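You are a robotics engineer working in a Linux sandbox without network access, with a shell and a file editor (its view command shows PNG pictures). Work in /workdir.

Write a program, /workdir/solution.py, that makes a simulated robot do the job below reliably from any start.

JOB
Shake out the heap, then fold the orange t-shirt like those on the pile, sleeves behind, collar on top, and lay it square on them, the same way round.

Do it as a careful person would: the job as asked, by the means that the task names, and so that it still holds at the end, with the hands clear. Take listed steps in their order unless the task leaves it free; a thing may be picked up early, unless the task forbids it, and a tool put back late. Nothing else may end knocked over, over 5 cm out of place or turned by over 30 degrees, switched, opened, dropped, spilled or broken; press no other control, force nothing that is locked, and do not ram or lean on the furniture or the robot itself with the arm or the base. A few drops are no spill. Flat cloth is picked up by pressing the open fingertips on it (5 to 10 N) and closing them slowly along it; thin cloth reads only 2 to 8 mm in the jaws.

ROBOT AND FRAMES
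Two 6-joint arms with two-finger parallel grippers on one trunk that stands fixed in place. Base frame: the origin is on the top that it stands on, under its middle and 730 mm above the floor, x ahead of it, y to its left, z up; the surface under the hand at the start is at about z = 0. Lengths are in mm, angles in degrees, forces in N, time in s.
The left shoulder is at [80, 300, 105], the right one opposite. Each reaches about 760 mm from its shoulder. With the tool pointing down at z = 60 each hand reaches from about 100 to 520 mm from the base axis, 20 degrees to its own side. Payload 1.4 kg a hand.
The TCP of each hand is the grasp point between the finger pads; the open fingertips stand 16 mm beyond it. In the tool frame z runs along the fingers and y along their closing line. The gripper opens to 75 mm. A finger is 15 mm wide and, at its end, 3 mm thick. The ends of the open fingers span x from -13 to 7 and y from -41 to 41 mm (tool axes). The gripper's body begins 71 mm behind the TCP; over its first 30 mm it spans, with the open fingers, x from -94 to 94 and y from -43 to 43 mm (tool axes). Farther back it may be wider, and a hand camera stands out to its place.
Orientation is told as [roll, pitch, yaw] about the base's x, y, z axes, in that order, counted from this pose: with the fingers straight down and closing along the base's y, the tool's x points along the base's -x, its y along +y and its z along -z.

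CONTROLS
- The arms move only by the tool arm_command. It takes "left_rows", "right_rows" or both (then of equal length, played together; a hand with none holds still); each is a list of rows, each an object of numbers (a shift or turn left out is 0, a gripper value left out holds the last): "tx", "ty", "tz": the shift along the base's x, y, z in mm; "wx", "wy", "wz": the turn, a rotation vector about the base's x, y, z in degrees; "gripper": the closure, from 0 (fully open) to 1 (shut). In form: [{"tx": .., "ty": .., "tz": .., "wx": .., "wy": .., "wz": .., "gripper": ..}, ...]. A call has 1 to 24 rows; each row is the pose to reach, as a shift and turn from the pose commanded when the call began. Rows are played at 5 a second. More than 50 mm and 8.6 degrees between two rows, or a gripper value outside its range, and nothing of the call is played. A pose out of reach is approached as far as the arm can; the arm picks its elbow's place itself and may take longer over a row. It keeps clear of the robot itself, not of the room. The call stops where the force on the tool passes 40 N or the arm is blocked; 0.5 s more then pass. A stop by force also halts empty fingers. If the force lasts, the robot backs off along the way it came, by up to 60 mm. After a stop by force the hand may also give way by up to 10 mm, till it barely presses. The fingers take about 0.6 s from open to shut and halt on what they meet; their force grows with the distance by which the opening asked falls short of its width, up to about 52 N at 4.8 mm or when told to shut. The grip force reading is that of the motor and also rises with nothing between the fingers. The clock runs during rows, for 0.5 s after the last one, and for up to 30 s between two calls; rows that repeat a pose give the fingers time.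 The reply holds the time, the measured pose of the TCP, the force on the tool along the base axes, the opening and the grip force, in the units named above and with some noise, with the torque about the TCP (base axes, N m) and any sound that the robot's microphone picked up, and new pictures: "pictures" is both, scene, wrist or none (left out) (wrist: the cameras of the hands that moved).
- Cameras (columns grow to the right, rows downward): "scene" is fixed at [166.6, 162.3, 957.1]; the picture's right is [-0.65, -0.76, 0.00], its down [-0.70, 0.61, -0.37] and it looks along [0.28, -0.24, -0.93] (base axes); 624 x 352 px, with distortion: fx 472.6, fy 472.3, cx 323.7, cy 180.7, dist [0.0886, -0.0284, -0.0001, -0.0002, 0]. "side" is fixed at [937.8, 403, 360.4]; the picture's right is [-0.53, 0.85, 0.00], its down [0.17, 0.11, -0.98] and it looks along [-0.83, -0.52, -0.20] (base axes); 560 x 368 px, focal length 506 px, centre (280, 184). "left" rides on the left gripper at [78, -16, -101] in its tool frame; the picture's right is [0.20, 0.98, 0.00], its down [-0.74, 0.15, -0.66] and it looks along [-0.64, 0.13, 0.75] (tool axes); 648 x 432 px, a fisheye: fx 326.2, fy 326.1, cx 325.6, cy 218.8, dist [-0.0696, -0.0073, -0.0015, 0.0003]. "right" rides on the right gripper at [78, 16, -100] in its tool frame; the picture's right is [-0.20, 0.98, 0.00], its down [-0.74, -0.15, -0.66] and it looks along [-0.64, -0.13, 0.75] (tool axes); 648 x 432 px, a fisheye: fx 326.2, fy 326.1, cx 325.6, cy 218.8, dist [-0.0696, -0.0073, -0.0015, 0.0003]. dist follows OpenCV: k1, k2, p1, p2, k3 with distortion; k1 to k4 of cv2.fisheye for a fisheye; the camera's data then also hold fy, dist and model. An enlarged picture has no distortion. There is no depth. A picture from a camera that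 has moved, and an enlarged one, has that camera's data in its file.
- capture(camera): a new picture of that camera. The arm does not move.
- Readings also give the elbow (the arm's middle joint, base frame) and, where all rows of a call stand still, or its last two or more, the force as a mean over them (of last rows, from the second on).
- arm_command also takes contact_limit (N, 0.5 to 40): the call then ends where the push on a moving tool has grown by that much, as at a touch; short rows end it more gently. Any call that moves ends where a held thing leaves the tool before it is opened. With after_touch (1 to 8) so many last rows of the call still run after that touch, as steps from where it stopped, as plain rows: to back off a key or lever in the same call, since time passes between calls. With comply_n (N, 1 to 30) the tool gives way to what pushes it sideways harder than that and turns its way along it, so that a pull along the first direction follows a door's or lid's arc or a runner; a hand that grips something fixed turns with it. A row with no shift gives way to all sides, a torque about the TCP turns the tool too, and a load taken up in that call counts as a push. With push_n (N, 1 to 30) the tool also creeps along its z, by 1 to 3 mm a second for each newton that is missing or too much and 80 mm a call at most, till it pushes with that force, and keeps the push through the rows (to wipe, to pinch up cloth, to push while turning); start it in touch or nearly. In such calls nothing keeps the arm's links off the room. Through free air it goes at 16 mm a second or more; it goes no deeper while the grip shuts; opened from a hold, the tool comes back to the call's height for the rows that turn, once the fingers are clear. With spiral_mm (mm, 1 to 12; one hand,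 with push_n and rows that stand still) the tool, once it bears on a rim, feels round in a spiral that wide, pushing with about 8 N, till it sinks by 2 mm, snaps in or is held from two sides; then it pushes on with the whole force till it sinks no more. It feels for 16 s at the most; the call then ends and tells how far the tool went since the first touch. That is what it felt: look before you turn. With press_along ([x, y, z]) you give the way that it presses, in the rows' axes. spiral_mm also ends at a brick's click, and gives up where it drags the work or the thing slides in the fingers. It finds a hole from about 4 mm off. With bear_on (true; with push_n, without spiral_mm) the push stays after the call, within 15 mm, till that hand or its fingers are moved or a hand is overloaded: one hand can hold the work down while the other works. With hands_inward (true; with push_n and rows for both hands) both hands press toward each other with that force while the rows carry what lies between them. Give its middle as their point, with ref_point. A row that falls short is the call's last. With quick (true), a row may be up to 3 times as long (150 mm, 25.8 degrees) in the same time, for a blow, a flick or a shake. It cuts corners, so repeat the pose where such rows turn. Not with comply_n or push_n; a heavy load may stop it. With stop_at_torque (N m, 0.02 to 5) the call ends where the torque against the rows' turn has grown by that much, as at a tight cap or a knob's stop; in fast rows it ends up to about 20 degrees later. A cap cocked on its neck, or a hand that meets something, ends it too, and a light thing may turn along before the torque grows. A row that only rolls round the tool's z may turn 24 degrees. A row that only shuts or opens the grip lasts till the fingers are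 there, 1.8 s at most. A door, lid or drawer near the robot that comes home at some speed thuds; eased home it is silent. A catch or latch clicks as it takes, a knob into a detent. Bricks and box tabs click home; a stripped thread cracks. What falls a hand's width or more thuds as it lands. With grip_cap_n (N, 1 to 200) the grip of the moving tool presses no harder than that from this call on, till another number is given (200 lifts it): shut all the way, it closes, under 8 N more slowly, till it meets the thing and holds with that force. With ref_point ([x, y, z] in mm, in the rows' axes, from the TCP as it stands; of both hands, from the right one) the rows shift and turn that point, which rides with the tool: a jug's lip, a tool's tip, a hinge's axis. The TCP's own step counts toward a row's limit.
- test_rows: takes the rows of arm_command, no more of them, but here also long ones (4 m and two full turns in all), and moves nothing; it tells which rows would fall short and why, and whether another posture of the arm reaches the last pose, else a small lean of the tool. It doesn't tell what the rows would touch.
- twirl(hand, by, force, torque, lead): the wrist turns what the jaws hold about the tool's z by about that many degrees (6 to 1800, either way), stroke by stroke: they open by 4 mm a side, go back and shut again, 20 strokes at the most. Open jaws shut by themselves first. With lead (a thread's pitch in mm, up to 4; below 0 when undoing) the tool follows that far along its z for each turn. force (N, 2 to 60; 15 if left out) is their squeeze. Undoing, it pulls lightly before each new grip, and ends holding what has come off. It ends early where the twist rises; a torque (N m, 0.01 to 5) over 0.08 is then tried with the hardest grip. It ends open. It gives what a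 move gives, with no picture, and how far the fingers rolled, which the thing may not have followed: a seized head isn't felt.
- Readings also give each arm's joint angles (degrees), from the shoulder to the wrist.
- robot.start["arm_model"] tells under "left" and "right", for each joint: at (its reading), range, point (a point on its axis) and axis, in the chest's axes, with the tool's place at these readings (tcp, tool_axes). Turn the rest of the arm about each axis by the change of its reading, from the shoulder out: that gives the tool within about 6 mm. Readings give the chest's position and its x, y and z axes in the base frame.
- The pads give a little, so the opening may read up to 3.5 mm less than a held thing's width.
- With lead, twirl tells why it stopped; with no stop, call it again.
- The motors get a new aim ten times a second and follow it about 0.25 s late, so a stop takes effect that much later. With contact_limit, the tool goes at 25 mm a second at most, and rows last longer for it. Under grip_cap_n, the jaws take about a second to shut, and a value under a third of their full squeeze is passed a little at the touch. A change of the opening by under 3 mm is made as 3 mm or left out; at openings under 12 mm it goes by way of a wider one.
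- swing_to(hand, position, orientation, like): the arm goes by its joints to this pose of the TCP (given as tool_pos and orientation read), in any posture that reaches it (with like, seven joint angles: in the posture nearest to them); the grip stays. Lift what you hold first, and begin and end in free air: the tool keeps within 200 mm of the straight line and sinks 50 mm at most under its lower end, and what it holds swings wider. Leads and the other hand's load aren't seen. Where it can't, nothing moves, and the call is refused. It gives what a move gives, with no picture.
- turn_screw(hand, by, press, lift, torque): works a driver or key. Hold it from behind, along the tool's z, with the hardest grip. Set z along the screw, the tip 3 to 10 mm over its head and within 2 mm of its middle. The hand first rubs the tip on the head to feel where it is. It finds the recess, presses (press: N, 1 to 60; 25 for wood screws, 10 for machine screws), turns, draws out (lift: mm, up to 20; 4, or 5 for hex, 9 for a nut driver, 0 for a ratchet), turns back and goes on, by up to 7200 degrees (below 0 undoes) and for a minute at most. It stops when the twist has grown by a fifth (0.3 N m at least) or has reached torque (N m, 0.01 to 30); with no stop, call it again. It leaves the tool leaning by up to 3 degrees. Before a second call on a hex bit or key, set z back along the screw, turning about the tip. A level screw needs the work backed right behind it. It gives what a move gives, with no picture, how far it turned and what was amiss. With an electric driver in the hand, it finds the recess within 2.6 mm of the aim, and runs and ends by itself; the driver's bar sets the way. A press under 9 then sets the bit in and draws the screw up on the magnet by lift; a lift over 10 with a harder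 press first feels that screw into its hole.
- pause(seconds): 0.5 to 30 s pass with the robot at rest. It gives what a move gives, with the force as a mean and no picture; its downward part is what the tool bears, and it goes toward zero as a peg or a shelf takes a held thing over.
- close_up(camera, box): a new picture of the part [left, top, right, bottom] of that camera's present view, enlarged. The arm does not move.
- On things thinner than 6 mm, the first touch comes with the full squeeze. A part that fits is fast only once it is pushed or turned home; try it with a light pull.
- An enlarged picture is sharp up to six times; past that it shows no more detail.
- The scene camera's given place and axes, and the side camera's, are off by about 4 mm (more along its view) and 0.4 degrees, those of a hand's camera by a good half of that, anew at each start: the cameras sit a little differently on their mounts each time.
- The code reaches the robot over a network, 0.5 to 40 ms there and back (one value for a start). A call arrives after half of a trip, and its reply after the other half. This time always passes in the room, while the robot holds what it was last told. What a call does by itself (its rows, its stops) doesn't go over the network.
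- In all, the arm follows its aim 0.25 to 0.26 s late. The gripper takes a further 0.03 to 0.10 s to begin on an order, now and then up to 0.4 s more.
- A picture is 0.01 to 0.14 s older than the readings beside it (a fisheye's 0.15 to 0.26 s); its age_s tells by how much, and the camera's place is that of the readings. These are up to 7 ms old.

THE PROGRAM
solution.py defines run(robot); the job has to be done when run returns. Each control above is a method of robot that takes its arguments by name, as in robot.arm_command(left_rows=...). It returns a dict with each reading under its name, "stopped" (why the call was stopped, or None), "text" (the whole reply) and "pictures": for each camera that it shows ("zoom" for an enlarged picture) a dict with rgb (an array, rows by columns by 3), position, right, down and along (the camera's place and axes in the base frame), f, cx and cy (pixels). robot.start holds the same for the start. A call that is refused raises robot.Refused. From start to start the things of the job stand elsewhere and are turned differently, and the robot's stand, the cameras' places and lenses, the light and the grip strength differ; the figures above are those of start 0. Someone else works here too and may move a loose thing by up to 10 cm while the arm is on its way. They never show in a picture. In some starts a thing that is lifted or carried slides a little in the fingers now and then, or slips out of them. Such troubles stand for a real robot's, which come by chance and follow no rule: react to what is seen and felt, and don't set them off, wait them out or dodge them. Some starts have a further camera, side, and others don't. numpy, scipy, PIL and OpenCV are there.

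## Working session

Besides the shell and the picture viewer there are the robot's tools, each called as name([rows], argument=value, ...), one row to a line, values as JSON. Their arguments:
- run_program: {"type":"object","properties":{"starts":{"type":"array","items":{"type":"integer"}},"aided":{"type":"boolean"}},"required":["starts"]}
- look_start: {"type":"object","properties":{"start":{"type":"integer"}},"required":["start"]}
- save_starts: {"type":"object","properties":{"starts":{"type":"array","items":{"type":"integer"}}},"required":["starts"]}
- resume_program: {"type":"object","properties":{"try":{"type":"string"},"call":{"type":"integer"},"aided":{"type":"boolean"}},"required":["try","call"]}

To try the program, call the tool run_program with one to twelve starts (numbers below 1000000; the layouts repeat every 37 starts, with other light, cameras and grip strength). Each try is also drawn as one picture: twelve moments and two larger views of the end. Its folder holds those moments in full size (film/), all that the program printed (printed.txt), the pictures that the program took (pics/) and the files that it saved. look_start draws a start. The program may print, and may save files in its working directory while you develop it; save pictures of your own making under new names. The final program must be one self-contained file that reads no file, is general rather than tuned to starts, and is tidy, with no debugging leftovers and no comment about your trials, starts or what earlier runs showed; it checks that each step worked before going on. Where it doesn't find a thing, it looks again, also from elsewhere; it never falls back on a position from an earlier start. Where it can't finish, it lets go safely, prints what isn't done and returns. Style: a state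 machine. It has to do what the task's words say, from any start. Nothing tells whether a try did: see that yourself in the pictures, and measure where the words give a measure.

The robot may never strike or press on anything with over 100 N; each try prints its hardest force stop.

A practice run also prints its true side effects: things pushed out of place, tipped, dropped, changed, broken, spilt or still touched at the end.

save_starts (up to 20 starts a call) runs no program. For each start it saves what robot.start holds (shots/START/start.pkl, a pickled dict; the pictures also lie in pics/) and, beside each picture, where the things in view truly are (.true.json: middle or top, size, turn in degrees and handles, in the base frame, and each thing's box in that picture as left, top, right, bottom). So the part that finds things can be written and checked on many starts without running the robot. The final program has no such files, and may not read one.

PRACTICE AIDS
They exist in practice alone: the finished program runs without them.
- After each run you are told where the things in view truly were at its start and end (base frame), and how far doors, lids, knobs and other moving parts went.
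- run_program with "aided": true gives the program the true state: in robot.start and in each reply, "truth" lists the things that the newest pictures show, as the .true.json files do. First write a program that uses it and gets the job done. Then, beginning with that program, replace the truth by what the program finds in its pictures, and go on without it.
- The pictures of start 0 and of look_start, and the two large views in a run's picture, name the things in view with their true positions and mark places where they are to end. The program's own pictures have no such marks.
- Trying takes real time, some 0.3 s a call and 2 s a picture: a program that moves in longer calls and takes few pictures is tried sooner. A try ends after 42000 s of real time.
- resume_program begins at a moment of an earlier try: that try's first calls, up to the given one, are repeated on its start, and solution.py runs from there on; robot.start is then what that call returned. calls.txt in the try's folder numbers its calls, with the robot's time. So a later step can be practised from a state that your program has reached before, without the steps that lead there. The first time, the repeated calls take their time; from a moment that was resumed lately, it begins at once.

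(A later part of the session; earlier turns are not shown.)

```bash
cd /workdir && cat dev/src/d_look.py dev/src/e_hold.py
```

```text
# ---------------------------------------------------------------- looking

# Postures from which a hand's camera sees the marks and, between them, everything within the arm's reach.
SURVEY = np.array([
    [8, 23, 35, 67, 77, -109], [38, -10, 111, 76, 145, -95], [38, -36, 130, 76, 143, -77],
    [1, -29, 126, 70, 138, -91], [-67, -19, 118, 71, 130, -63], [-106, -26, 107, 77, 132, -107],
    [-111, -41, 99, 76, 100, 109], [-47, -30, 97, 80, 21, 108], [-25, -41, 131, 71, 23, 80],
    [-4, -17, 94, 63, 81, 106], [26, 13, 105, -2, 24, 107], [44, 4, 102, -14, 24, 104],
    [58, 13, 76, 80, 84, 93], [42, -4, 107, 78, 34, 73], [39, -17, 110, 78, 57, 28],
    [46, 23, 53, 77, 76, -49], [51, 16, 71, 60, 60, -62]], float)


def redness(tint):
    return tint[..., 0] - tint[..., 1]


def blueness(tint):
    return tint[..., 2] - tint[..., 1]


def is_table(tint):
    return (np.abs(redness(tint)) < 0.11) & (np.abs(blueness(tint)) < 0.13) & (tint[..., 1] > -0.9)


def is_orange(tint):
    return (redness(tint) > 0.46) & (blueness(tint) < -0.1)


def is_blue(tint):
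    return blueness(tint) - redness(tint) > 0.3


def disc(radius):
    return cv2.getStructuringElement(cv2.MORPH_ELLIPSE, (2 * radius + 1,) * 2)


def opened(mask, radius):
    return cv2.morphologyEx(mask.astype(np.uint8), cv2.MORPH_OPEN, disc(radius)) > 0


def closed(mask, radius):
    return cv2.morphologyEx(mask.astype(np.uint8), cv2.MORPH_CLOSE, disc(radius)) > 0


def depth_in(mask, step):
    """Distance from a mask's border, positive inside."""
    inner, outer = (cv2.distanceTransform(m.astype(np.uint8), cv2.DIST_L2, 5) for m in (mask, ~mask))
    return np.where(mask, inner - 0.5, 0.5 - outer) * step


class Mosaic:
    """Several views laid on one level patch. Colours are tints: logarithms relative to the table's colour."""

    def __init__(self, eyes, views, grid, z):
        self.grid = grid
        pictures, self.details = map(np.array, zip(*(grid.picture(eyes.rig, view, z) for view in views)))
        self.tints = np.log(pictures + 4.0) - np.array([eyes.table_colour[v.hand] for v in views])[:, None, None]
        self.seen = self.details.max(0) > 0.1
        weights = self.details ** 6 + 1e-20
        self.tint = (self.tints * weights[..., None]).sum(0) / weights.sum(0)[..., None]

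    def share(self, test):
        return (test(self.tints) * self.details ** 2).sum(0) / ((self.details ** 2).sum(0) + 1e-9) * self.seen

    def mask(self, test):
        """Where all good views agree on the colour; this leaves out what a raised thing only hides."""
        return (test(self.tints) | (self.details < 0.55 * self.details.max(0))).all(0) & self.seen


class Eyes:
    """Chooses where to look from, and takes the views."""

    def __init__(self, rig):
        self.rig, self.table_colour = rig, {}
        self.postures = rig.random.uniform([-130, -45, 35, -50, 18, -110], [160, 70, 150, 83, 162, 110], (45000, 6))
        arm = rig.arms["left"]
        balls, (origins, axes) = arm.balls(self.postures), rig.cameras["left"].place(arm, self.postures)
        high = ((balls[:, FROM_ELBOW, 2] - BALL_RADII[FROM_ELBOW]).min(1) > 175) & (origins[:, 2] > 330) & (axes[:, 2, 2] < -0.3)
        beside_mast = (np.hypot(np.maximum(balls[..., 0], 0.0), balls[..., 1]) - BALL_RADII).min(1)
        clear = (own_gap(balls) > 50) & (beside_mast > 100) & (outreach(self.postures) > 55)
        self.postures = self.postures[high & clear & (balls[..., 1].min(1) > -100)]

    def survey(self, hand, jitter=0.0):
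        postures = np.clip(SURVEY + self.rig.random.uniform(-jitter, jitter, SURVEY.shape), JOINT_LOW, JOINT_HIGH)
        return [self.rig.photograph(hand, q) for q in postures]

    def learn_colours(self, views):
        grid = Grid([[0.0, -180.0], [260.0, 180.0]], 0.0, 6.0)
        for hand in HANDS:
            pictures = [grid.picture(self.rig, view, 0.0) for view in views if view.hand == hand]
            colours = np.log(np.concatenate([rgb[detail > 0] for rgb, detail in pictures]) + 4.0)
            self.table_colour[hand] = np.median(colours - colours[:, 1:2], 0) + np.median(colours[:, 1])

    def prospects(self, points):
        """For each hand and posture and each point: the size of a pixel there, and the slope of the line of sight."""
        sizes, slopes = [], []
        for hand in HANDS:
            origins, _, margins = sighting(self.rig, hand, {hand: self.postures, OTHER[hand]: PARK}, points)
            away = points - origins[:, None]
            size = norm(away) ** 2 / -away[..., 2] / self.rig.cameras[hand].focal[0]
            sizes.append(np.where(margins > 8, size, 30.0))
            slopes.append(away[..., :2] / -away[..., 2:])
        return np.concatenate(sizes), np.concatenate(slopes)

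    def photograph(self, prospect):
        hand, posture = divmod(int(prospect), len(self.postures))
        return self.rig.photograph(HANDS[hand], self.postures[posture])

    def look(self, points, count, z=0.0):
        """Views that show edges of any direction at these points sharply, and not from behind."""
        sizes, slopes = self.prospects(at_height(points, z))
        behind = np.maximum(slopes @ heading(np.arange(0.0, 360.0, 90.0)).T, 0.0)
        blurs, chosen = (2.0 * sizes[..., None] + 8.0 * behind).reshape(len(sizes), -1), [0] * count
        for i in list(range(count)) * 2:
            others = blurs[chosen[:i] + chosen[i + 1:]].min(0, initial=60.0)
            chosen[i] = np.minimum(blurs, others).sum(1).argmin()
        return [self.photograph(prospect) for prospect in sorted(set(chosen))]

    def look_down(self, edge, outward, z):
        """A view from straight over an edge, in which what stands out shows alike at every height."""
        sizes, slopes = self.prospects(at_height(np.vstack([edge + shift * outward for shift in (-50.0, 50.0)]), z))
        return self.photograph((sizes.mean(1) + 8.0 * np.abs(slopes.mean(1) @ outward + 0.05)).argmin())


# ---------------------------------------------------------------- the table

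PILE_TOP = 50.0


class Table:
    """Where the table is free for the shirt, and how high a hand has to stay elsewhere."""

    def __init__(self):
        self.grid = Grid([[-620.0, -980.0], [900.0, 980.0]], 0.0, 6.0)
        self.bare = np.zeros(self.grid.shape, bool)
        self.heights, self.awkward_lanes = None, []
        self.inland = self.clearance = self.room = None     # distances from the edge, from things, and from anything

    def chart(self, eyes, views):
        mosaic = Mosaic(eyes, views, self.grid, 0.0)
        bare = mosaic.share(lambda tint: is_table(tint) | is_orange(tint)) > 0.3
        if self.inland is None:
            border = self.grid.outline(opened(mosaic.share(is_table) > 0.5, 3))
            if border is None:
                raise Setback("the table is not in sight")
            self.inland = depth_in(self.grid.fill(cv2.convexHull(border.astype(np.float32))[:, 0]), self.grid.step)
            self.bare = bare
        self.bare = np.where(mosaic.details.max(0) > 0.42, bare, self.bare) & (self.inland > 0)
        plates = (np.abs(np.abs(self.grid.points - [60.0, 0.0]) - [0.0, 300.0]) < [40.0, 104.0]).all(-1)
        free = opened(closed(self.bare | plates, 2), 2)
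        self.room = depth_in(free & ~plates, self.grid.step)
        self.clearance = depth_in((free | (self.inland < 20)) & ~plates, self.grid.step)
        by_pile = depth_in(opened(mosaic.share(is_blue) > 0.6, 3), self.grid.step) > -75.0
        heights = np.select([self.inland < -80, free | (self.inland < 10), by_pile], [150.0, 0.0, PILE_TOP - 4.0], 66.0)
        self.heights = cv2.dilate(heights, disc(5))
        return mosaic

    def has_changed(self, sight):
        """Whether something stands beside the shirt where the table was bare."""
        strange = sight.mosaic.mask(lambda tint: ~is_table(tint) & ~is_orange(tint)) & (sight.depth < -20.0)
        return opened(strange & (self.grid.sample(self.room, sight.grid.points) > 25.0), 6).any()


# ---------------------------------------------------------------- planning how a hand is held

FINGERTIP = np.array([-3.0, 0.0, 16.0])
HOVER = 115.0
ARMS_APART = 14.0
SHOULDER_LIFT = np.array([0.0, 20.0, 0.0, 0.0, 0.0, 0.0])
# The attitudes to choose from: a twist, a lean that keeps both fingertips level, and a roll that does not.
ATTITUDE_TICKS = np.arange(-180.0, 180.0, 15.0), np.arange(-100.0, 101.0, 10.0), np.arange(-90.0, 91.0, 15.0)
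TWIST, LEAN, ROLL = (ticks.ravel() for ticks in np.meshgrid(*ATTITUDE_TICKS, indexing="ij"))
ATTITUDES = turn(2, TWIST) @ Rotation.from_rotvec(np.c_[ROLL, LEAN, 0 * ROLL], degrees=True).as_matrix() @ FINGERS_DOWN
CHANGE_COSTS = [(wrap(ticks[:, None] - ticks) / scale) ** 2 for ticks, scale in zip(ATTITUDE_TICKS, (15.0, 36.0, 36.0))]


@dataclass
class Stroke:
    """What one hand does: it pinches at the first point of a way, and lets go at the last."""
    way: np.ndarray             # places of the fingertips
    across: np.ndarray          # heading of the line in which the fingers should close, for all points or for each
    leeway: float = 90.0        # by how much that heading may be off at the pinch
    slant: np.ndarray = 0.0     # how far the fingers point along that heading instead of down
    opening: float = 45.0
    wipe: np.ndarray = 0.0      # shift of the opened fingers before they rise
    press: float = 7.0          # in newtons
    smooths: bool = False       # whether the fingers also press as they open, to spread what they have gathered
    pinches: bool = True        # if not, the way begins where the hand is
    lets_go: bool = True

    def stations(self):
        """The way with two places of approach and three of retreat, and the wanted turn of the hand at each."""
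        first, last = self.way[0], self.way[-1] + self.wipe
        approach = [at_height(first, max(HOVER, first[2] + 80.0)), first + 36.0 * UP] if self.pinches else [first] * 2
        retreat = [last + 30.0 * UP, at_height(last, max(HOVER, last[2] + 60.0))] if self.lets_go else [last] * 2
        across, slant = (np.pad(np.broadcast_to(v, len(self.way)), (2, 3), "edge") for v in (self.across, self.slant))
        return np.vstack([approach, self.way, last, retreat]), turn(2, across) @ turn(1, -slant)


class Route:
    """All postures in which a hand can pass the stations of a stroke, and the cheapest chain of them."""

    def __init__(self, hands, hand, stroke):
        self.stroke, self.arm = stroke, hands.rig.arms[hand]
        tips, turns = stroke.stations()
        axes = turns[:, None] @ ATTITUDES
        self.choices = self.arm.joints(tips[:, None] - axes @ FINGERTIP, axes)
        self.reached = ~np.isnan(self.choices[..., 0])
        self.choice_balls = self.arm.balls(self.choices[self.reached]).astype(np.float32)
        self.stiffness = 60.0 / np.clip(norm(np.diff(tips, axis=0)), 15.0, 90.0)
        deviation, tilt = np.abs(wrap(TWIST - 90.0, 180.0)), np.hypot(LEAN, ROLL)
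        wishes = np.tile((tilt / 120.0) ** 2, (len(tips), 1))
        wishes[-4] += stroke.lets_go * ((tilt / 25.0) ** 2 + (deviation / 50.0) ** 2)
        if stroke.pinches:
            uneven = np.abs(axes[2, :, 2, 1]) > abs(turns[2, 2, 0]) + 0.02
            allowed = ~uneven & (np.abs(ROLL) < 20.0) & (tilt < 55.0) & (deviation <= stroke.leeway)
            wishes[2] = np.where(allowed, (deviation / 30.0) ** 2 + (LEAN / 25.0) ** 2 + (ROLL / 10.0) ** 2, np.inf)
        else:
            wishes[2] = 200.0 * ((axes[2] - self.arm.pose(hands.rig.aim[hand])[1]) ** 2).sum((1, 2))
        leeway = hands.leeway(self.arm, self.choice_balls)
        self.costs = np.where(self.reached, wishes, np.inf)
        self.costs[self.reached] += np.where(leeway > 0.0, np.maximum(18.0 - leeway, 0.0) / 25.0, np.inf)
        self.choose(self.costs)

    def choose(self, costs):
        totals = costs.reshape(-1, *map(len, ATTITUDE_TICKS)).copy()
        for i, stiffness in enumerate(self.stiffness):
            onward = totals[i]
            for changes in CHANGE_COSTS:
                onward = (onward[..., None] + stiffness * changes[:, None, None]).min(0)
            totals[i + 1] += onward
        chain, self.cost = [totals[-1].argmin()], totals[-1].min()
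        for total, stiffness in zip(totals[-2::-1], self.stiffness[::-1]):
            changes = sum(np.ix_(*(c[i] for c, i in zip(CHANGE_COSTS, np.unravel_index(chain[0], total.shape)))))
            chain.insert(0, (total + stiffness * changes).argmin())
        self.postures = self.choices[np.arange(len(chain)), chain]
        self.balls = self.arm.balls(self.postures)

    def avoid(self, other_balls, softness):
        """Choose anew, keeping away from the other arm as it stands at each station."""
        parts = np.split(self.choice_balls, np.cumsum(self.reached.sum(1))[:-1])
        gaps = np.concatenate([arms_gap(part, other) for part, other in zip(parts, other_balls)])
        costs = self.costs.copy()
        costs[self.reached] += (np.maximum(2.0 * ARMS_APART - gaps, 0.0) / softness) ** 2
        self.choose(costs)

    def is_sound(self):
        """Whether the hand also stays on its way, and clear of the robot, between the stations."""
        postures = dense(self.postures, 2)
        places = self.arm.pose(postures)[0]
        return norm(places - dense(places[::2], 2)).max() < 35.0 and own_gap(self.arm.balls(postures)).min() > 15.0


def cost_of(plan):
    return sum(route.cost for route in plan.values())


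# ---------------------------------------------------------------- pinching and carrying

class Hands:
    """Plans and makes strokes, with one hand or with both in step. A plan gives the route for each hand."""

    def __init__(self, rig, table):
        self.rig, self.table = rig, table
        self.misses = 0     # setbacks in a row; they make the next try differ

    def leeway(self, arm, balls):
        """How much more room an arm has than it needs from itself, the mast and what is on the table."""
        hand = balls[..., WRIST_AND_PALM, :]
        over = hand[..., 2] - BALL_RADII[WRIST_AND_PALM] - self.table.grid.sample(self.table.heights, hand)
        return np.minimum(over.min(-1) - 5.0, own_gap(balls) - 20.0)

    def plan(self, strokes):
        """A plan for these strokes with which the arms stay apart; None if there is none."""
        if any(np.isnan(stroke.way).any() for stroke in strokes.values()):
            return None
        if any(len(s.way) > 1 and s.pinches for s in strokes.values()):
            pinches = {h: replace(s, way=s.way[:1], across=np.ravel(s.across)[0], slant=np.ravel(s.slant)[0],
                                  wipe=0.0, lets_go=False) for h, s in strokes.items()}
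            if not self.plan(pinches):
                return None
        routes = {hand: Route(self, hand, stroke) for hand, stroke in strokes.items()}
        if np.isinf(cost_of(routes)):
            return None
        plans = (self.keep_apart({hand: copy.copy(routes[hand]) for hand in order}) for order in itertools.permutations(routes))
        return min(filter(None, plans), key=cost_of, default=None)

    def keep_apart(self, plan):
        """Let the arms give way to each other in turn, ever more firmly; gives the plan if that succeeds."""
        parked = np.tile(PARK, (max(len(route.postures) for route in plan.values()), 1))

        def balls(hand, steps):
            return self.rig.arms[hand].balls(dense(plan[hand].postures if hand in plan else parked, steps))

        needed = ARMS_APART + 5.0 * min(self.misses, 2)
        for softness, hand in itertools.product((40.0, 20.0, 10.0, 4.0), plan):
            if arms_gap(balls("left", 2), balls("right", 2)).min() < needed + 4.0:
                plan[hand].avoid(balls(OTHER[hand], 1), softness)
        apart = arms_gap(balls("left", 2), balls("right", 2)).min() > needed
        return plan if apart and all(route.is_sound() for route in plan.values()) else None

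    def plan_either(self, *strokes):
        """The best plan for one hand to make the first of these strokes that can be made."""
        for stroke in strokes:
            plans = list(filter(None, (self.plan({hand: stroke}) for hand in HANDS)))
            if plans:
                return min(plans, key=cost_of)
        return None

    def tip(self, hand):
        p, axes = self.rig.arms[hand].pose(self.rig.aim[hand])
        return p + axes @ FINGERTIP

    def plan_onward(self, ways, across=0.0, **manner):
        """A plan to go on along these ways from where the hands are."""
        return self.plan({hand: Stroke(np.vstack([self.tip(hand), way]), across, pinches=False, **manner)
                          for hand, way in ways.items()})

    def bear_down(self, plan, station, shares):
        """Press at a station while the jaws go through these shares of their opening."""
        for i, share in enumerate(shares):
            # The press changes from row to row, since a row that only works the jaws would wait for them.
            extra = 3.0 * min(self.misses, 1) + i % 2
            aims = {h: [r.arm.pressing(r.postures[station], r.stroke.press + extra)] for h, r in plan.items()}
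            self.rig.lead(aims, CREEP, {h: share * r.stroke.opening for h, r in plan.items()})
        self.rig.flush()

    def pinch(self, plan):
        """Press the open fingertips on the cloth and close them."""
        self.rig.travel({**dict.fromkeys(HANDS, PARK), **{h: r.postures[0] for h, r in plan.items()}},
                        {h: r.stroke.opening for h, r in plan.items()})
        self.rig.stay()
        self.advance(plan, slice(1, 2), STEADY)
        self.advance(plan, slice(2, 3), CREEP)
        self.bear_down(plan, 2, (1.0, 1.0, 0.84, 0.68, 0.52, 0.36, 0.2, 0.0))
        self.advance(plan, slice(2, 3), STEADY)
        self.check_hold(plan)

    def advance(self, plan, part, pace):
        self.rig.lead({hand: route.postures[part] for hand, route in plan.items()}, pace)

    def check_hold(self, plan):
        self.rig.flush()
        if any(self.rig.width(hand) < HELD_WIDTH for hand in plan):
            raise Setback("a hand is empty")

    def let_go(self, plan):
        if any(route.stroke.smooths for route in plan.values()):
            self.bear_down(plan, -4, [0.0, 0.0, *np.linspace(0.2, 1.0, 7), 1.0])
        else:
            self.rig.stay(2, {hand: self.rig.width(hand) + 24.0 for hand in plan})
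        self.advance(plan, slice(-3, -1), GENTLE)
        self.advance(plan, slice(-1, None), STEADY)
        self.rig.flush()

    def carry(self, plan, pace, landing=0):
        """Follow the way and let go; the cloth is given time to hang still before so many last points."""
        self.advance(plan, slice(3, -3 - landing), pace)
        if landing:
            self.rig.stay(7)
            self.advance(plan, slice(-3 - landing, -3), pace)
        self.check_hold(plan)
        self.let_go(plan)

    def shift_to(self, heights):
        """Queue a move of these hands straight up or down to these heights; tells whether they can go there."""
        ways = {hand: np.linspace(self.tip(hand), at_height(self.tip(hand), z), 6)[1:] for hand, z in heights.items()}
        if plan := self.plan_onward(ways, lets_go=False):
            self.advance(plan, slice(3, -3), GENTLE)
        return bool(plan)

    def set_down(self):
        """From any state: lower what a hand still holds, open, rise and park."""
        places = {hand: self.tip(hand) for hand in HANDS}
        if any(self.rig.opening[hand] == 0 and self.rig.width(hand) >= HELD_WIDTH for hand in HANDS):
            floors = {hand: self.table.grid.sample(self.table.heights, places[hand]) + 25.0 for hand in HANDS}
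            with suppress(Setback):
                self.shift_to({hand: min(places[hand][2], floors[hand]) for hand in HANDS})
                self.rig.flush()
        self.rig.stay(3, dict.fromkeys(HANDS, 40.0))
        if not self.shift_to({hand: max(self.tip(hand)[2], HOVER + 20.0) for hand in HANDS}):
            raised = {hand: [self.rig.aim[hand] - SHOULDER_LIFT * (self.tip(hand)[2] < HOVER)] for hand in HANDS}
            self.rig.lead(raised, GENTLE)
        self.rig.park()
```

```bash
cd /workdir && cat dev/src/h_fold.py dev/src/j_job.py
```

```text
# ---------------------------------------------------------------- folding

def arc(start, end, height):
    phase = np.linspace(0.0, np.pi, 9)
    share = 0.35 * (1.0 - np.cos(phase)) + 0.3 * phase / np.pi
    return between([start, end], share) + np.outer(height * np.sin(phase), UP)


def next_tuck(body):
    """The point to fold in next, in the body's frame: both sides at the hem, then the sleeves."""
    for stretch, side in itertools.product(((42.0, 50.0), (ARMPIT, np.inf)), (1, -1)):
        tip = body.outermost(side, *stretch)
        if side * tip[1] > HALF_STRIP + 32.0:
            return tip
    return None


def plan_tuck(hands, body, tip):
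    """A plan to turn a point of the edge over the fold line, which leaves the shoulders wider than the hem."""
    side, is_sleeve = np.sign(tip[1]), tip[0] > ARMPIT
    inward, line, strokes = -side * heading(body.frame.bearing + 90.0), HALF_STRIP + 4.0 * is_sleeve, []
    for inset in np.arange(10.0, 60.0, 8.0) + 4.0 * min(hands.misses, 2):
        start, radius = body.frame.place(tip) + inset * inward, abs(tip[1]) - inset - line
        end = body.frame.place([tip[0] + 14.0 * is_sleeve, side * (line - radius + 2.0)])
        if hands.table.grid.sample(hands.table.room, start - 20.0 * inward) > -4.0:
            stroke = Stroke(arc(at_height(start, 2.0), at_height(end, 15.0), max(0.8 * radius, 15.0)), angle(inward),
                            opening=40.0, wipe=at_height(20.0 * inward, 0.0))
            strokes += [replace(stroke, leeway=30.0, slant=np.linspace(15.0 * (not hands.misses), -25.0, 9)), stroke]
    return hands.plan_either(*strokes[:4])


def rear_points(sight, frame, span, inset):
    """Places for both hands, square to a frame, this far inside the cloth's rear edge."""
    rear = -sight.reach(frame.turned(180.0), [-span / 2, span / 2])
    return at_height(frame.place(np.c_[np.minimum(rear.max(), rear + 8.0) + inset, [span / 2, -span / 2]]), 3.0)


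def plan_double(hands, body, insets=(3.0, 15.0, 27.0)):
    """A plan to take the strip by its hem and lay that on the shoulders."""
    frame, wipe = body.frame, at_height(22.0 * heading(body.frame.bearing), 5.0)
    for inset, (span, leeway) in itertools.product(insets, ((122.0, 30.0), (136.0, 45.0))):
        points = rear_points(body.sight, frame, span, inset + 5.0 * min(hands.misses, 2))
        end = frame.place([2.0 * body.length - 438.0 - frame.local(points)[:, 0].mean(), 0.0])
        strokes = abreast(points, arc(points.mean(0), at_height(end, 26.0), 138.0 - inset), np.full(9, frame.bearing),
                          span, slant=np.linspace(9.0, -35.0, 9), leeway=leeway, opening=42.0 + inset, wipe=wipe)
        if plan := hands.plan(strokes):
            return plan
    return None


# ---------------------------------------------------------------- stacking

# How a held edge is raised off the table and laid down again: ahead and up, as shares of the length that hangs.
RAISING = np.array([[0, 0], [0.06, 0.25], [0.25, 0.58], [0.55, 0.85], [0.8, 1.1], [0.8, 1.6]])
LAYING = np.array([[-0.96, 1.5], [-0.96, 1.2], [-0.93, 0.98], [-0.84, 0.83], [-0.67, 0.68], [-0.46, 0.52],
                   [-0.24, 0.36], [-0.07, 0.21], [0.0, 0.11]])


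def upright(frame, profile, floor):
    """A way in the upright plane along a frame."""
    return at_height(frame.place(profile * [1.0, 0.0]), floor + profile[:, 1])


def plan_turn_over(hands, packet, target, floor):
    """A plan to take the face-down packet by both ends of its fold and lay it face up about a target."""
    span = packet.width - 54.0
    shortfall = 2.0 * FOLDED_HALF[0] - TURN_GAIN - packet.length
    points = rear_points(packet.sight, packet.frame, span, np.clip(8.0 + 0.6 * shortfall, 0.0, 18.0))
    raised = upright(Frame(points.mean(0)[:2], packet.frame.bearing), packet.length * RAISING, 3.0)
    for run in packet.length - np.array([0.0, 35.0, 60.0]):
        laid = upright(target.ahead(packet.length / 2 - 42.0), np.maximum(packet.length * LAYING, -run), floor)
        way = np.vstack([raised, np.linspace(raised[-1], laid[0], 4)[1:-1], laid])
        facings = np.interp(np.arange(len(way)), [5, 8], [packet.frame.bearing, target.bearing])
        if plan := hands.plan(abreast(points, way, facings, span, slant=np.linspace(15.0, 0.0, len(way)),
                                      opening=52.0, wipe=at_height(48.0 * heading(target.bearing), 0.0))):
            return plan
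    return None


def plan_ferry(hands, packet, pile):
    """A plan for one hand to take the face-up packet behind its fold and swing it round its own foot to the pile."""
    hand = min(HANDS, key=lambda h: norm(pile.origin - NOMINAL[h].foot[:2]))
    hanging, plans = packet.length - 22.0, []
    raised = upright(packet.frame.ahead(28.0), hanging * RAISING, 3.0)
    laid = upright(pile.ahead(94.0), hanging * LAYING, PILE_TOP)
    laid[-1, 2] = PILE_TOP + 8.0
    for swing, rounds in itertools.product(swings(hand, raised[-1], laid[0]), (0.0, 360.0)):
        way = np.vstack([raised, swing, laid])
        turning = (pile.bearing + 180.0 - packet.frame.bearing) % 360.0 - rounds
        across = packet.frame.bearing + 90.0 + np.interp(np.arange(len(way)), [5, 13], [0.0, turning])
        plans.append(hands.plan({hand: Stroke(way, across, 5.0, opening=JAWS, press=9.0, smooths=True)}))
    return min(filter(None, plans), key=cost_of, default=None)


def plan_stopover(hands, packet, pile):
    """A plan to turn the packet over on the table, at a place from which one hand can take it on to the pile."""
    for ahead, deg in itertools.product((40.0, -20.0, 100.0), (0.0, 25.0, -25.0)):
        target = packet.frame.ahead(ahead).turned(deg)
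        turned = replace(packet, frame=target.ahead(FOLDED_HALF[0]).turned(180.0))
        clear = hands.table.grid.sample(hands.table.room, target.place(CORNERS * FOLDED_HALF)).min() > 15.0
        if plan := clear and plan_ferry(hands, turned, pile) and plan_turn_over(hands, packet, target, 0.0):
            return plan, turned.frame
    return None


def plan_tug(hands, stacked):
    """A plan to draw out the corner that falls shortest of its place, or two such; None if none does."""
    lacks, strokes = stacked.lacks(), []
    for i in np.argsort(-norm(lacks))[:(norm(lacks) > max(10.0, 0.5 * norm(lacks).max())).sum()]:
        start, way = stacked.corners[i] - 14.0 * CORNERS[i], stacked.pile.bearing + angle(lacks[i])
        places = stacked.pile.place(np.linspace(start, start + lacks[i], 5))
        strokes.append(Stroke(at_height(places, PILE_TOP + np.array([4.0, 16.0, 20.0, 18.0, 14.0])), way, 45.0,
                              wipe=at_height(10.0 * heading(way), 6.0)))
    both = (hands.plan(dict(zip(HANDS, pair))) for pair in itertools.permutations(strokes[:2], 2))
    return min(filter(None, both), key=cost_of, default=None) or hands.plan_either(*strokes)


# ---------------------------------------------------------------- the job

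HEM_SPAN = 283.0


class State(Enum):
    SURVEY = "the things have not been found"
    SHAKE_OUT = "the shirt is not shaken out flat"
    FOLD_SIDES = "the shirt's sides are not folded in"
    FOLD_HEM = "the shirt is not folded in half"
    STACK = "the shirt is not on the pile"
    FERRY = "the shirt is not on the pile, though folded and face up"
    SQUARE_UP = "the shirt does not lie neatly on the pile"
    LEFT_UNTIDY = "the shirt is folded and on the pile, but not neatly"
    DONE = "nothing is left to do"


# How often each state may be gone through.
PATIENCE = {State.SURVEY: 9, State.SHAKE_OUT: 70, State.FOLD_SIDES: 70, State.FOLD_HEM: 14, State.STACK: 12,
            State.FERRY: 12, State.SQUARE_UP: 60}


class Hold(Enum):
    """What the shirt was held by when it was last laid down."""
    NONE, TIPS, HEM, HEM_TO_SWAP = range(4)


class Job:
    """The state machine. Each state looks at what the last one left, acts at most once and names the next state."""

    def __init__(self, robot):
        self.rig, self.table = Rig(robot), Table()
        self.eyes, self.hands = Eyes(self.rig), Hands(self.rig, self.table)
        self.visits = dict.fromkeys(State, 0)
        self.around = None          # points round the place where the shirt should be
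        self.sight = None           # the last look, if nothing has been touched since
        self.pile = self.body = self.packet_frame = None
        self.hold, self.lane, self.held_ends = Hold.NONE, None, None
        self.hem_holds = self.flat_lays = self.tucks = self.tugs = 0    # in a row
        self.rounds = 0

    # The states

    def survey(self):
        views = []
        for hand in HANDS:
            views += self.eyes.survey(hand, jitter=2.0 * (self.visits[State.SURVEY] - 1))
            if calibrate(self.rig, hand, views) < 8:
                raise Setback("a camera does not find the robot's feet")
        self.eyes.learn_colours(views)
        mosaic = self.table.chart(self.eyes, views)
        shirt, pile = (self.table.grid.outline((mosaic.share(colour) > 0.6) & (self.table.inland > 0))
                       for colour in (is_orange, is_blue))
        if shirt is None or pile is None:
            raise Setback("the shirt or the pile is not in sight")
        self.around, self.pile = shirt, find_pile(self.eyes, pile)
        return State.SHAKE_OUT

    def shake_out(self):
        sight = self.look()
        if self.table.has_changed(sight) and self.visits[State.SURVEY] < 4:
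            return State.SURVEY
        if self.hold is Hold.HEM_TO_SWAP and self.spread_by_hem(self.held_corners(sight)[::-1]):
            return State.SHAKE_OUT
        if hem := self.find_hem(sight):
            self.body, self.tucks = trace_body(sight, sight.midline(hem, 30.0, 190.0)), 0
            if self.ready_to_fold():
                return State.FOLD_SIDES
            by_hem = self.hem_holds < (4 if self.body.sleeve_reach() > 24.0 else 2)
            if self.turn_face_down(sight, hem) if by_hem else self.spread_by_sleeves():
                return State.SHAKE_OUT
        if not self.spread_by_tips(sight, self.tip_pairs(sight)):
            self.fetch(sight)
        return State.SHAKE_OUT

    def fold_sides(self):
        self.body = trace_body(self.look(5.0), self.body.frame)
        if not self.body.is_stretched() or self.tucks > 8:
            return State.SHAKE_OUT
        tip = next_tuck(self.body)
        if tip is None:
            return State.FOLD_HEM
        plan = plan_tuck(self.hands, self.body, tip)
        self.hold, self.hem_holds, self.flat_lays = Hold.NONE, 0, 0
        if not plan:
            return State.SHAKE_OUT
        self.tucks += 1
        self.make(plan, GENTLE)
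        return State.FOLD_SIDES

    def fold_hem(self):
        self.body = trace_body(self.look(5.0), self.body.frame)
        plan = self.body.is_strip() and plan_double(self.hands, self.body)
        if not plan:
            return State.SHAKE_OUT
        self.make(plan, CARRYING)
        self.around = self.body.frame.place([0.72 * self.body.length, 0.0] + CORNERS * FOLDED_HALF)
        return State.STACK

    def stack(self):
        packet = trace_packet(self.look(10.0), self.body.frame)
        if not packet.is_sound(face_up=False):
            return State.SHAKE_OUT
        self.look_at_pile()
        if plan := plan_turn_over(self.hands, packet, self.pile, PILE_TOP):
            return self.lay_on_pile(plan)
        if found := plan_stopover(self.hands, packet, self.pile):
            plan, self.packet_frame = found
            self.make(plan, CARRYING, len(LAYING) - 1)
            self.around = self.packet_frame.ahead(FOLDED_HALF[0]).place(CORNERS * FOLDED_HALF)
            return State.FERRY
        return State.SHAKE_OUT

    def ferry(self):
        packet = trace_packet(self.look(10.0), self.packet_frame)
        if not packet.is_sound(face_up=True):
            return State.SHAKE_OUT
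        self.look_at_pile()
        plan = plan_ferry(self.hands, packet, self.pile)
        return self.lay_on_pile(plan) if plan else State.SHAKE_OUT

    def square_up(self):
        stacked = inspect_pile(self.eyes, self.pile)
        self.around = stacked.sight.outline
        if moved := follow_pile(stacked.sight.mosaic, self.pile):
            self.pile = moved
        if moved or not stacked.is_folded():
            return State.SHAKE_OUT
        if plan := stacked.flaw() > 0.76 + 0.03 * self.tugs and self.tugs < 7 and plan_tug(self.hands, stacked):
            self.tugs += 1
            self.make(plan, CREEP)
            return State.SQUARE_UP
        if stacked.flaw() < min(0.84 + 0.06 * self.rounds, 1.0):
            return State.DONE
        can_redo = all(self.visits[state] < 0.8 * limit for state, limit in PATIENCE.items())
        return State.SHAKE_OUT if can_redo else State.LEFT_UNTIDY

    # Their parts

    def look_at_pile(self):
        before, self.pile = self.pile, find_pile(self.eyes, self.pile.place(CORNERS * FOLDED_HALF))
        if norm(self.pile.origin - before.origin) > 30.0:
            self.survey()

    def lay_on_pile(self, plan):
        self.around = np.vstack([self.around, self.pile.place(CORNERS * FOLDED_HALF)])
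        self.make(plan, CARRYING, len(LAYING) - 1)
        self.rounds, self.tugs = self.rounds + 1, 0
        return State.SQUARE_UP

    def look(self, z=3.0):
        self.sight = self.sight or look_at_shirt(self.eyes, self.around, z)
        self.around = self.sight.outline
        return self.sight

    def make(self, plan, pace, landing=0):
        self.sight = None
        self.hands.pinch(plan)
        self.hands.carry(plan, pace, landing)

    def find_hem(self, sight):
        """The hem's frame or None. It is expected where it was held or hung lowest; elsewhere it has to fit better."""
        searches = [(None, 6.0)]
        if self.hold in (Hold.HEM, Hold.TIPS):
            held = Frame(self.held_ends.mean(0), self.lane.bearing)
            searches.insert(0, (held if self.hold is Hold.HEM else held.ahead(300.0).turned(180.0), 10.5))
        for near, tolerance in searches:
            hem, misfit = sight.find(HEM_END, near)
            if misfit < tolerance:
                return hem
        return None

    def ready_to_fold(self):
        body = self.body
        trunk = body.frame.place(Grid([[20.0, -125.0], [body.length - 50.0, 125.0]], 0.0, 10.0).points)
        flat = body.is_stretched() and body.sight.grid.sample(body.sight.depth, trunk).min() > -8.0
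        if not flat or body.sight.shows_print():
            return False
        self.flat_lays += 1
        if body.sleeve_reach() < 24.0 / self.flat_lays or body.length < LENGTH - 8.0 - 8.0 * self.flat_lays:
            return False
        clear = self.table.grid.sample(self.table.room, trunk).min() > 0.0
        tucks = (plan_tuck(self.hands, body, cuff) for cuff in body.cuffs())
        if clear and plan_double(self.hands, body, insets=[12.0]) and all(tucks):
            return True
        if self.hold is Hold.HEM:
            self.table.awkward_lanes.append(self.lane)
        return False

    def pinch_place(self, sight, tip, radius=36.0):
        """A place for a pinch near a point of the outline, with the height of what bears it; NaN if that is unsure."""
        point = sight.within(tip, radius)
        on_pile = np.clip(self.pile.local(point), 22.0 - FOLDED_HALF, FOLDED_HALF - 22.0)
        if norm(self.pile.place(on_pile) - point) < 30.0:
            return at_height(self.pile.place(on_pile), PILE_TOP)
        distances = norm(sight.points - point) + 1000.0 * (self.table.grid.sample(self.table.room, sight.points) < 12.0)
        return at_height(sight.points[distances.argmin()], 0.0 if distances.min() < 45.0 else np.nan)

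    def held_corners(self, sight):
        outward = unit(self.held_ends - self.held_ends.mean(0)) - 0.6 * heading(self.lane.bearing)
        return np.array([self.pinch_place(sight, sight.tip_near(*pair), 32.0) for pair in zip(self.held_ends, outward)])

    def tip_pairs(self, sight):
        """What hung lowest with each point held before, and then the pairs of tips that lie farthest apart."""
        pairs = sorted(itertools.combinations(sight.tips(), 2), key=lambda pair: -norm(pair[0] - pair[1]))
        if self.hold is not Hold.TIPS:
            return pairs
        lowest = sight.outline[(sight.outline @ heading(self.lane.bearing)).argmax()]
        return [(lowest, sight.tip_near(end, end - sight.points.mean(0))) for end in self.held_ends] + pairs

    def lay(self, hold, plan, lane, newer_first=HANDS):
        self.sight, self.lane = None, lane
        self.hands.pinch(plan)
        self.hold = Hold.NONE
        self.around = [lane.place(hand, 460.0, out, 0.0)[:2] for hand in HANDS for out in (0.0, 390.0)]
        if hold is Hold.HEM_TO_SWAP:
            self.hands.carry(plan, 60.0)
        else:
            spread(self.hands, plan, lane, HEM_SPAN if hold is Hold.HEM else 520.0, hold is Hold.HEM)
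        self.hold, self.held_ends = hold, np.array([self.hands.tip(hand)[:2] for hand in newer_first])

    def turn_face_down(self, sight, hem):
        """Hold the hem so that the shirt comes to lie face down, or else prepare that hold."""
        corners = np.array([self.pinch_place(sight, sight.nearest(hem.place([-5.0, side * 160.0])), 32.0)
                            for side in ((-1, 1) if sight.shows_print() else (1, -1))])
        if self.spread_by_hem(corners):
            return True
        if not sight.shows_print() and self.body.length < LENGTH - 45.0:
            return self.spread_by_hem(corners[::-1])
        if found := plan_swap(self.hands, corners[::-1]):
            self.hem_holds = 0
            self.lay(Hold.HEM_TO_SWAP, *found)
        return bool(found)

    def spread_by_hem(self, corners):
        if found := self.hands.misses < 3 and plan_spread(self.hands, corners, HEM_SPAN, FLAT_SHAPE):
            self.lay(Hold.HEM, *found)
            self.hem_holds += 1
        return bool(found)

    def spread_by_sleeves(self):
        return self.spread_by_tips(self.body.sight, [self.body.frame.place(self.body.cuffs(ARMPIT + 50.0))])

    def spread_by_tips(self, sight, pairs):
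        for pair in pairs[self.hands.misses // 2:][:10]:
            points = np.array([self.pinch_place(sight, tip) for tip in pair])
            order = min((1, -1), key=lambda o: abs(facing_of(points[::o])))
            apart = norm(points[0] - points[1])
            if found := apart > 110.0 and plan_spread(self.hands, points[::order], max(380.0, apart), LOOSE_SHAPE):
                self.hem_holds = 0
                self.lay(Hold.TIPS, *found, HANDS[::order])
                return True
        return False

    def fetch(self, sight):
        lane = next(find_lanes(self.table, 380.0, LOOSE_SHAPE))
        for tip in self.rig.random.permutation(sight.outline)[:20]:
            point = self.pinch_place(sight, tip, 50.0)
            hand = min(HANDS, key=lambda h: abs(norm(point[:2] - NOMINAL[h].foot[:2]) - 300.0))
            if plan := plan_fetch(self.hands, hand, point, lane):
                self.hold = Hold.NONE
                self.around = np.vstack([self.around, plan[hand].stroke.way[-7:, :2]])
                self.make(plan, 70.0)
                return
        raise Setback("the shirt is out of reach")

    def run(self):
        steps = {State.SURVEY: self.survey, State.SHAKE_OUT: self.shake_out, State.FOLD_SIDES: self.fold_sides,
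                 State.FOLD_HEM: self.fold_hem, State.STACK: self.stack, State.FERRY: self.ferry,
                 State.SQUARE_UP: self.square_up}
        state = State.SURVEY
        while self.visits[state] < PATIENCE.get(state, 0):
            self.visits[state] += 1
            try:
                state = steps[state]()
                self.hands.misses = 0
            except Setback as setback:
                print(f"Looking again, because {setback}.")
                self.sight = None
                with suppress(Setback):
                    self.hands.set_down()
                self.hands.misses += 1
        with suppress(Setback):
            self.rig.park()
        if state is not State.DONE:
            print(f"Not done: {state.value}.")


def run(robot):
    Job(robot).run()
```

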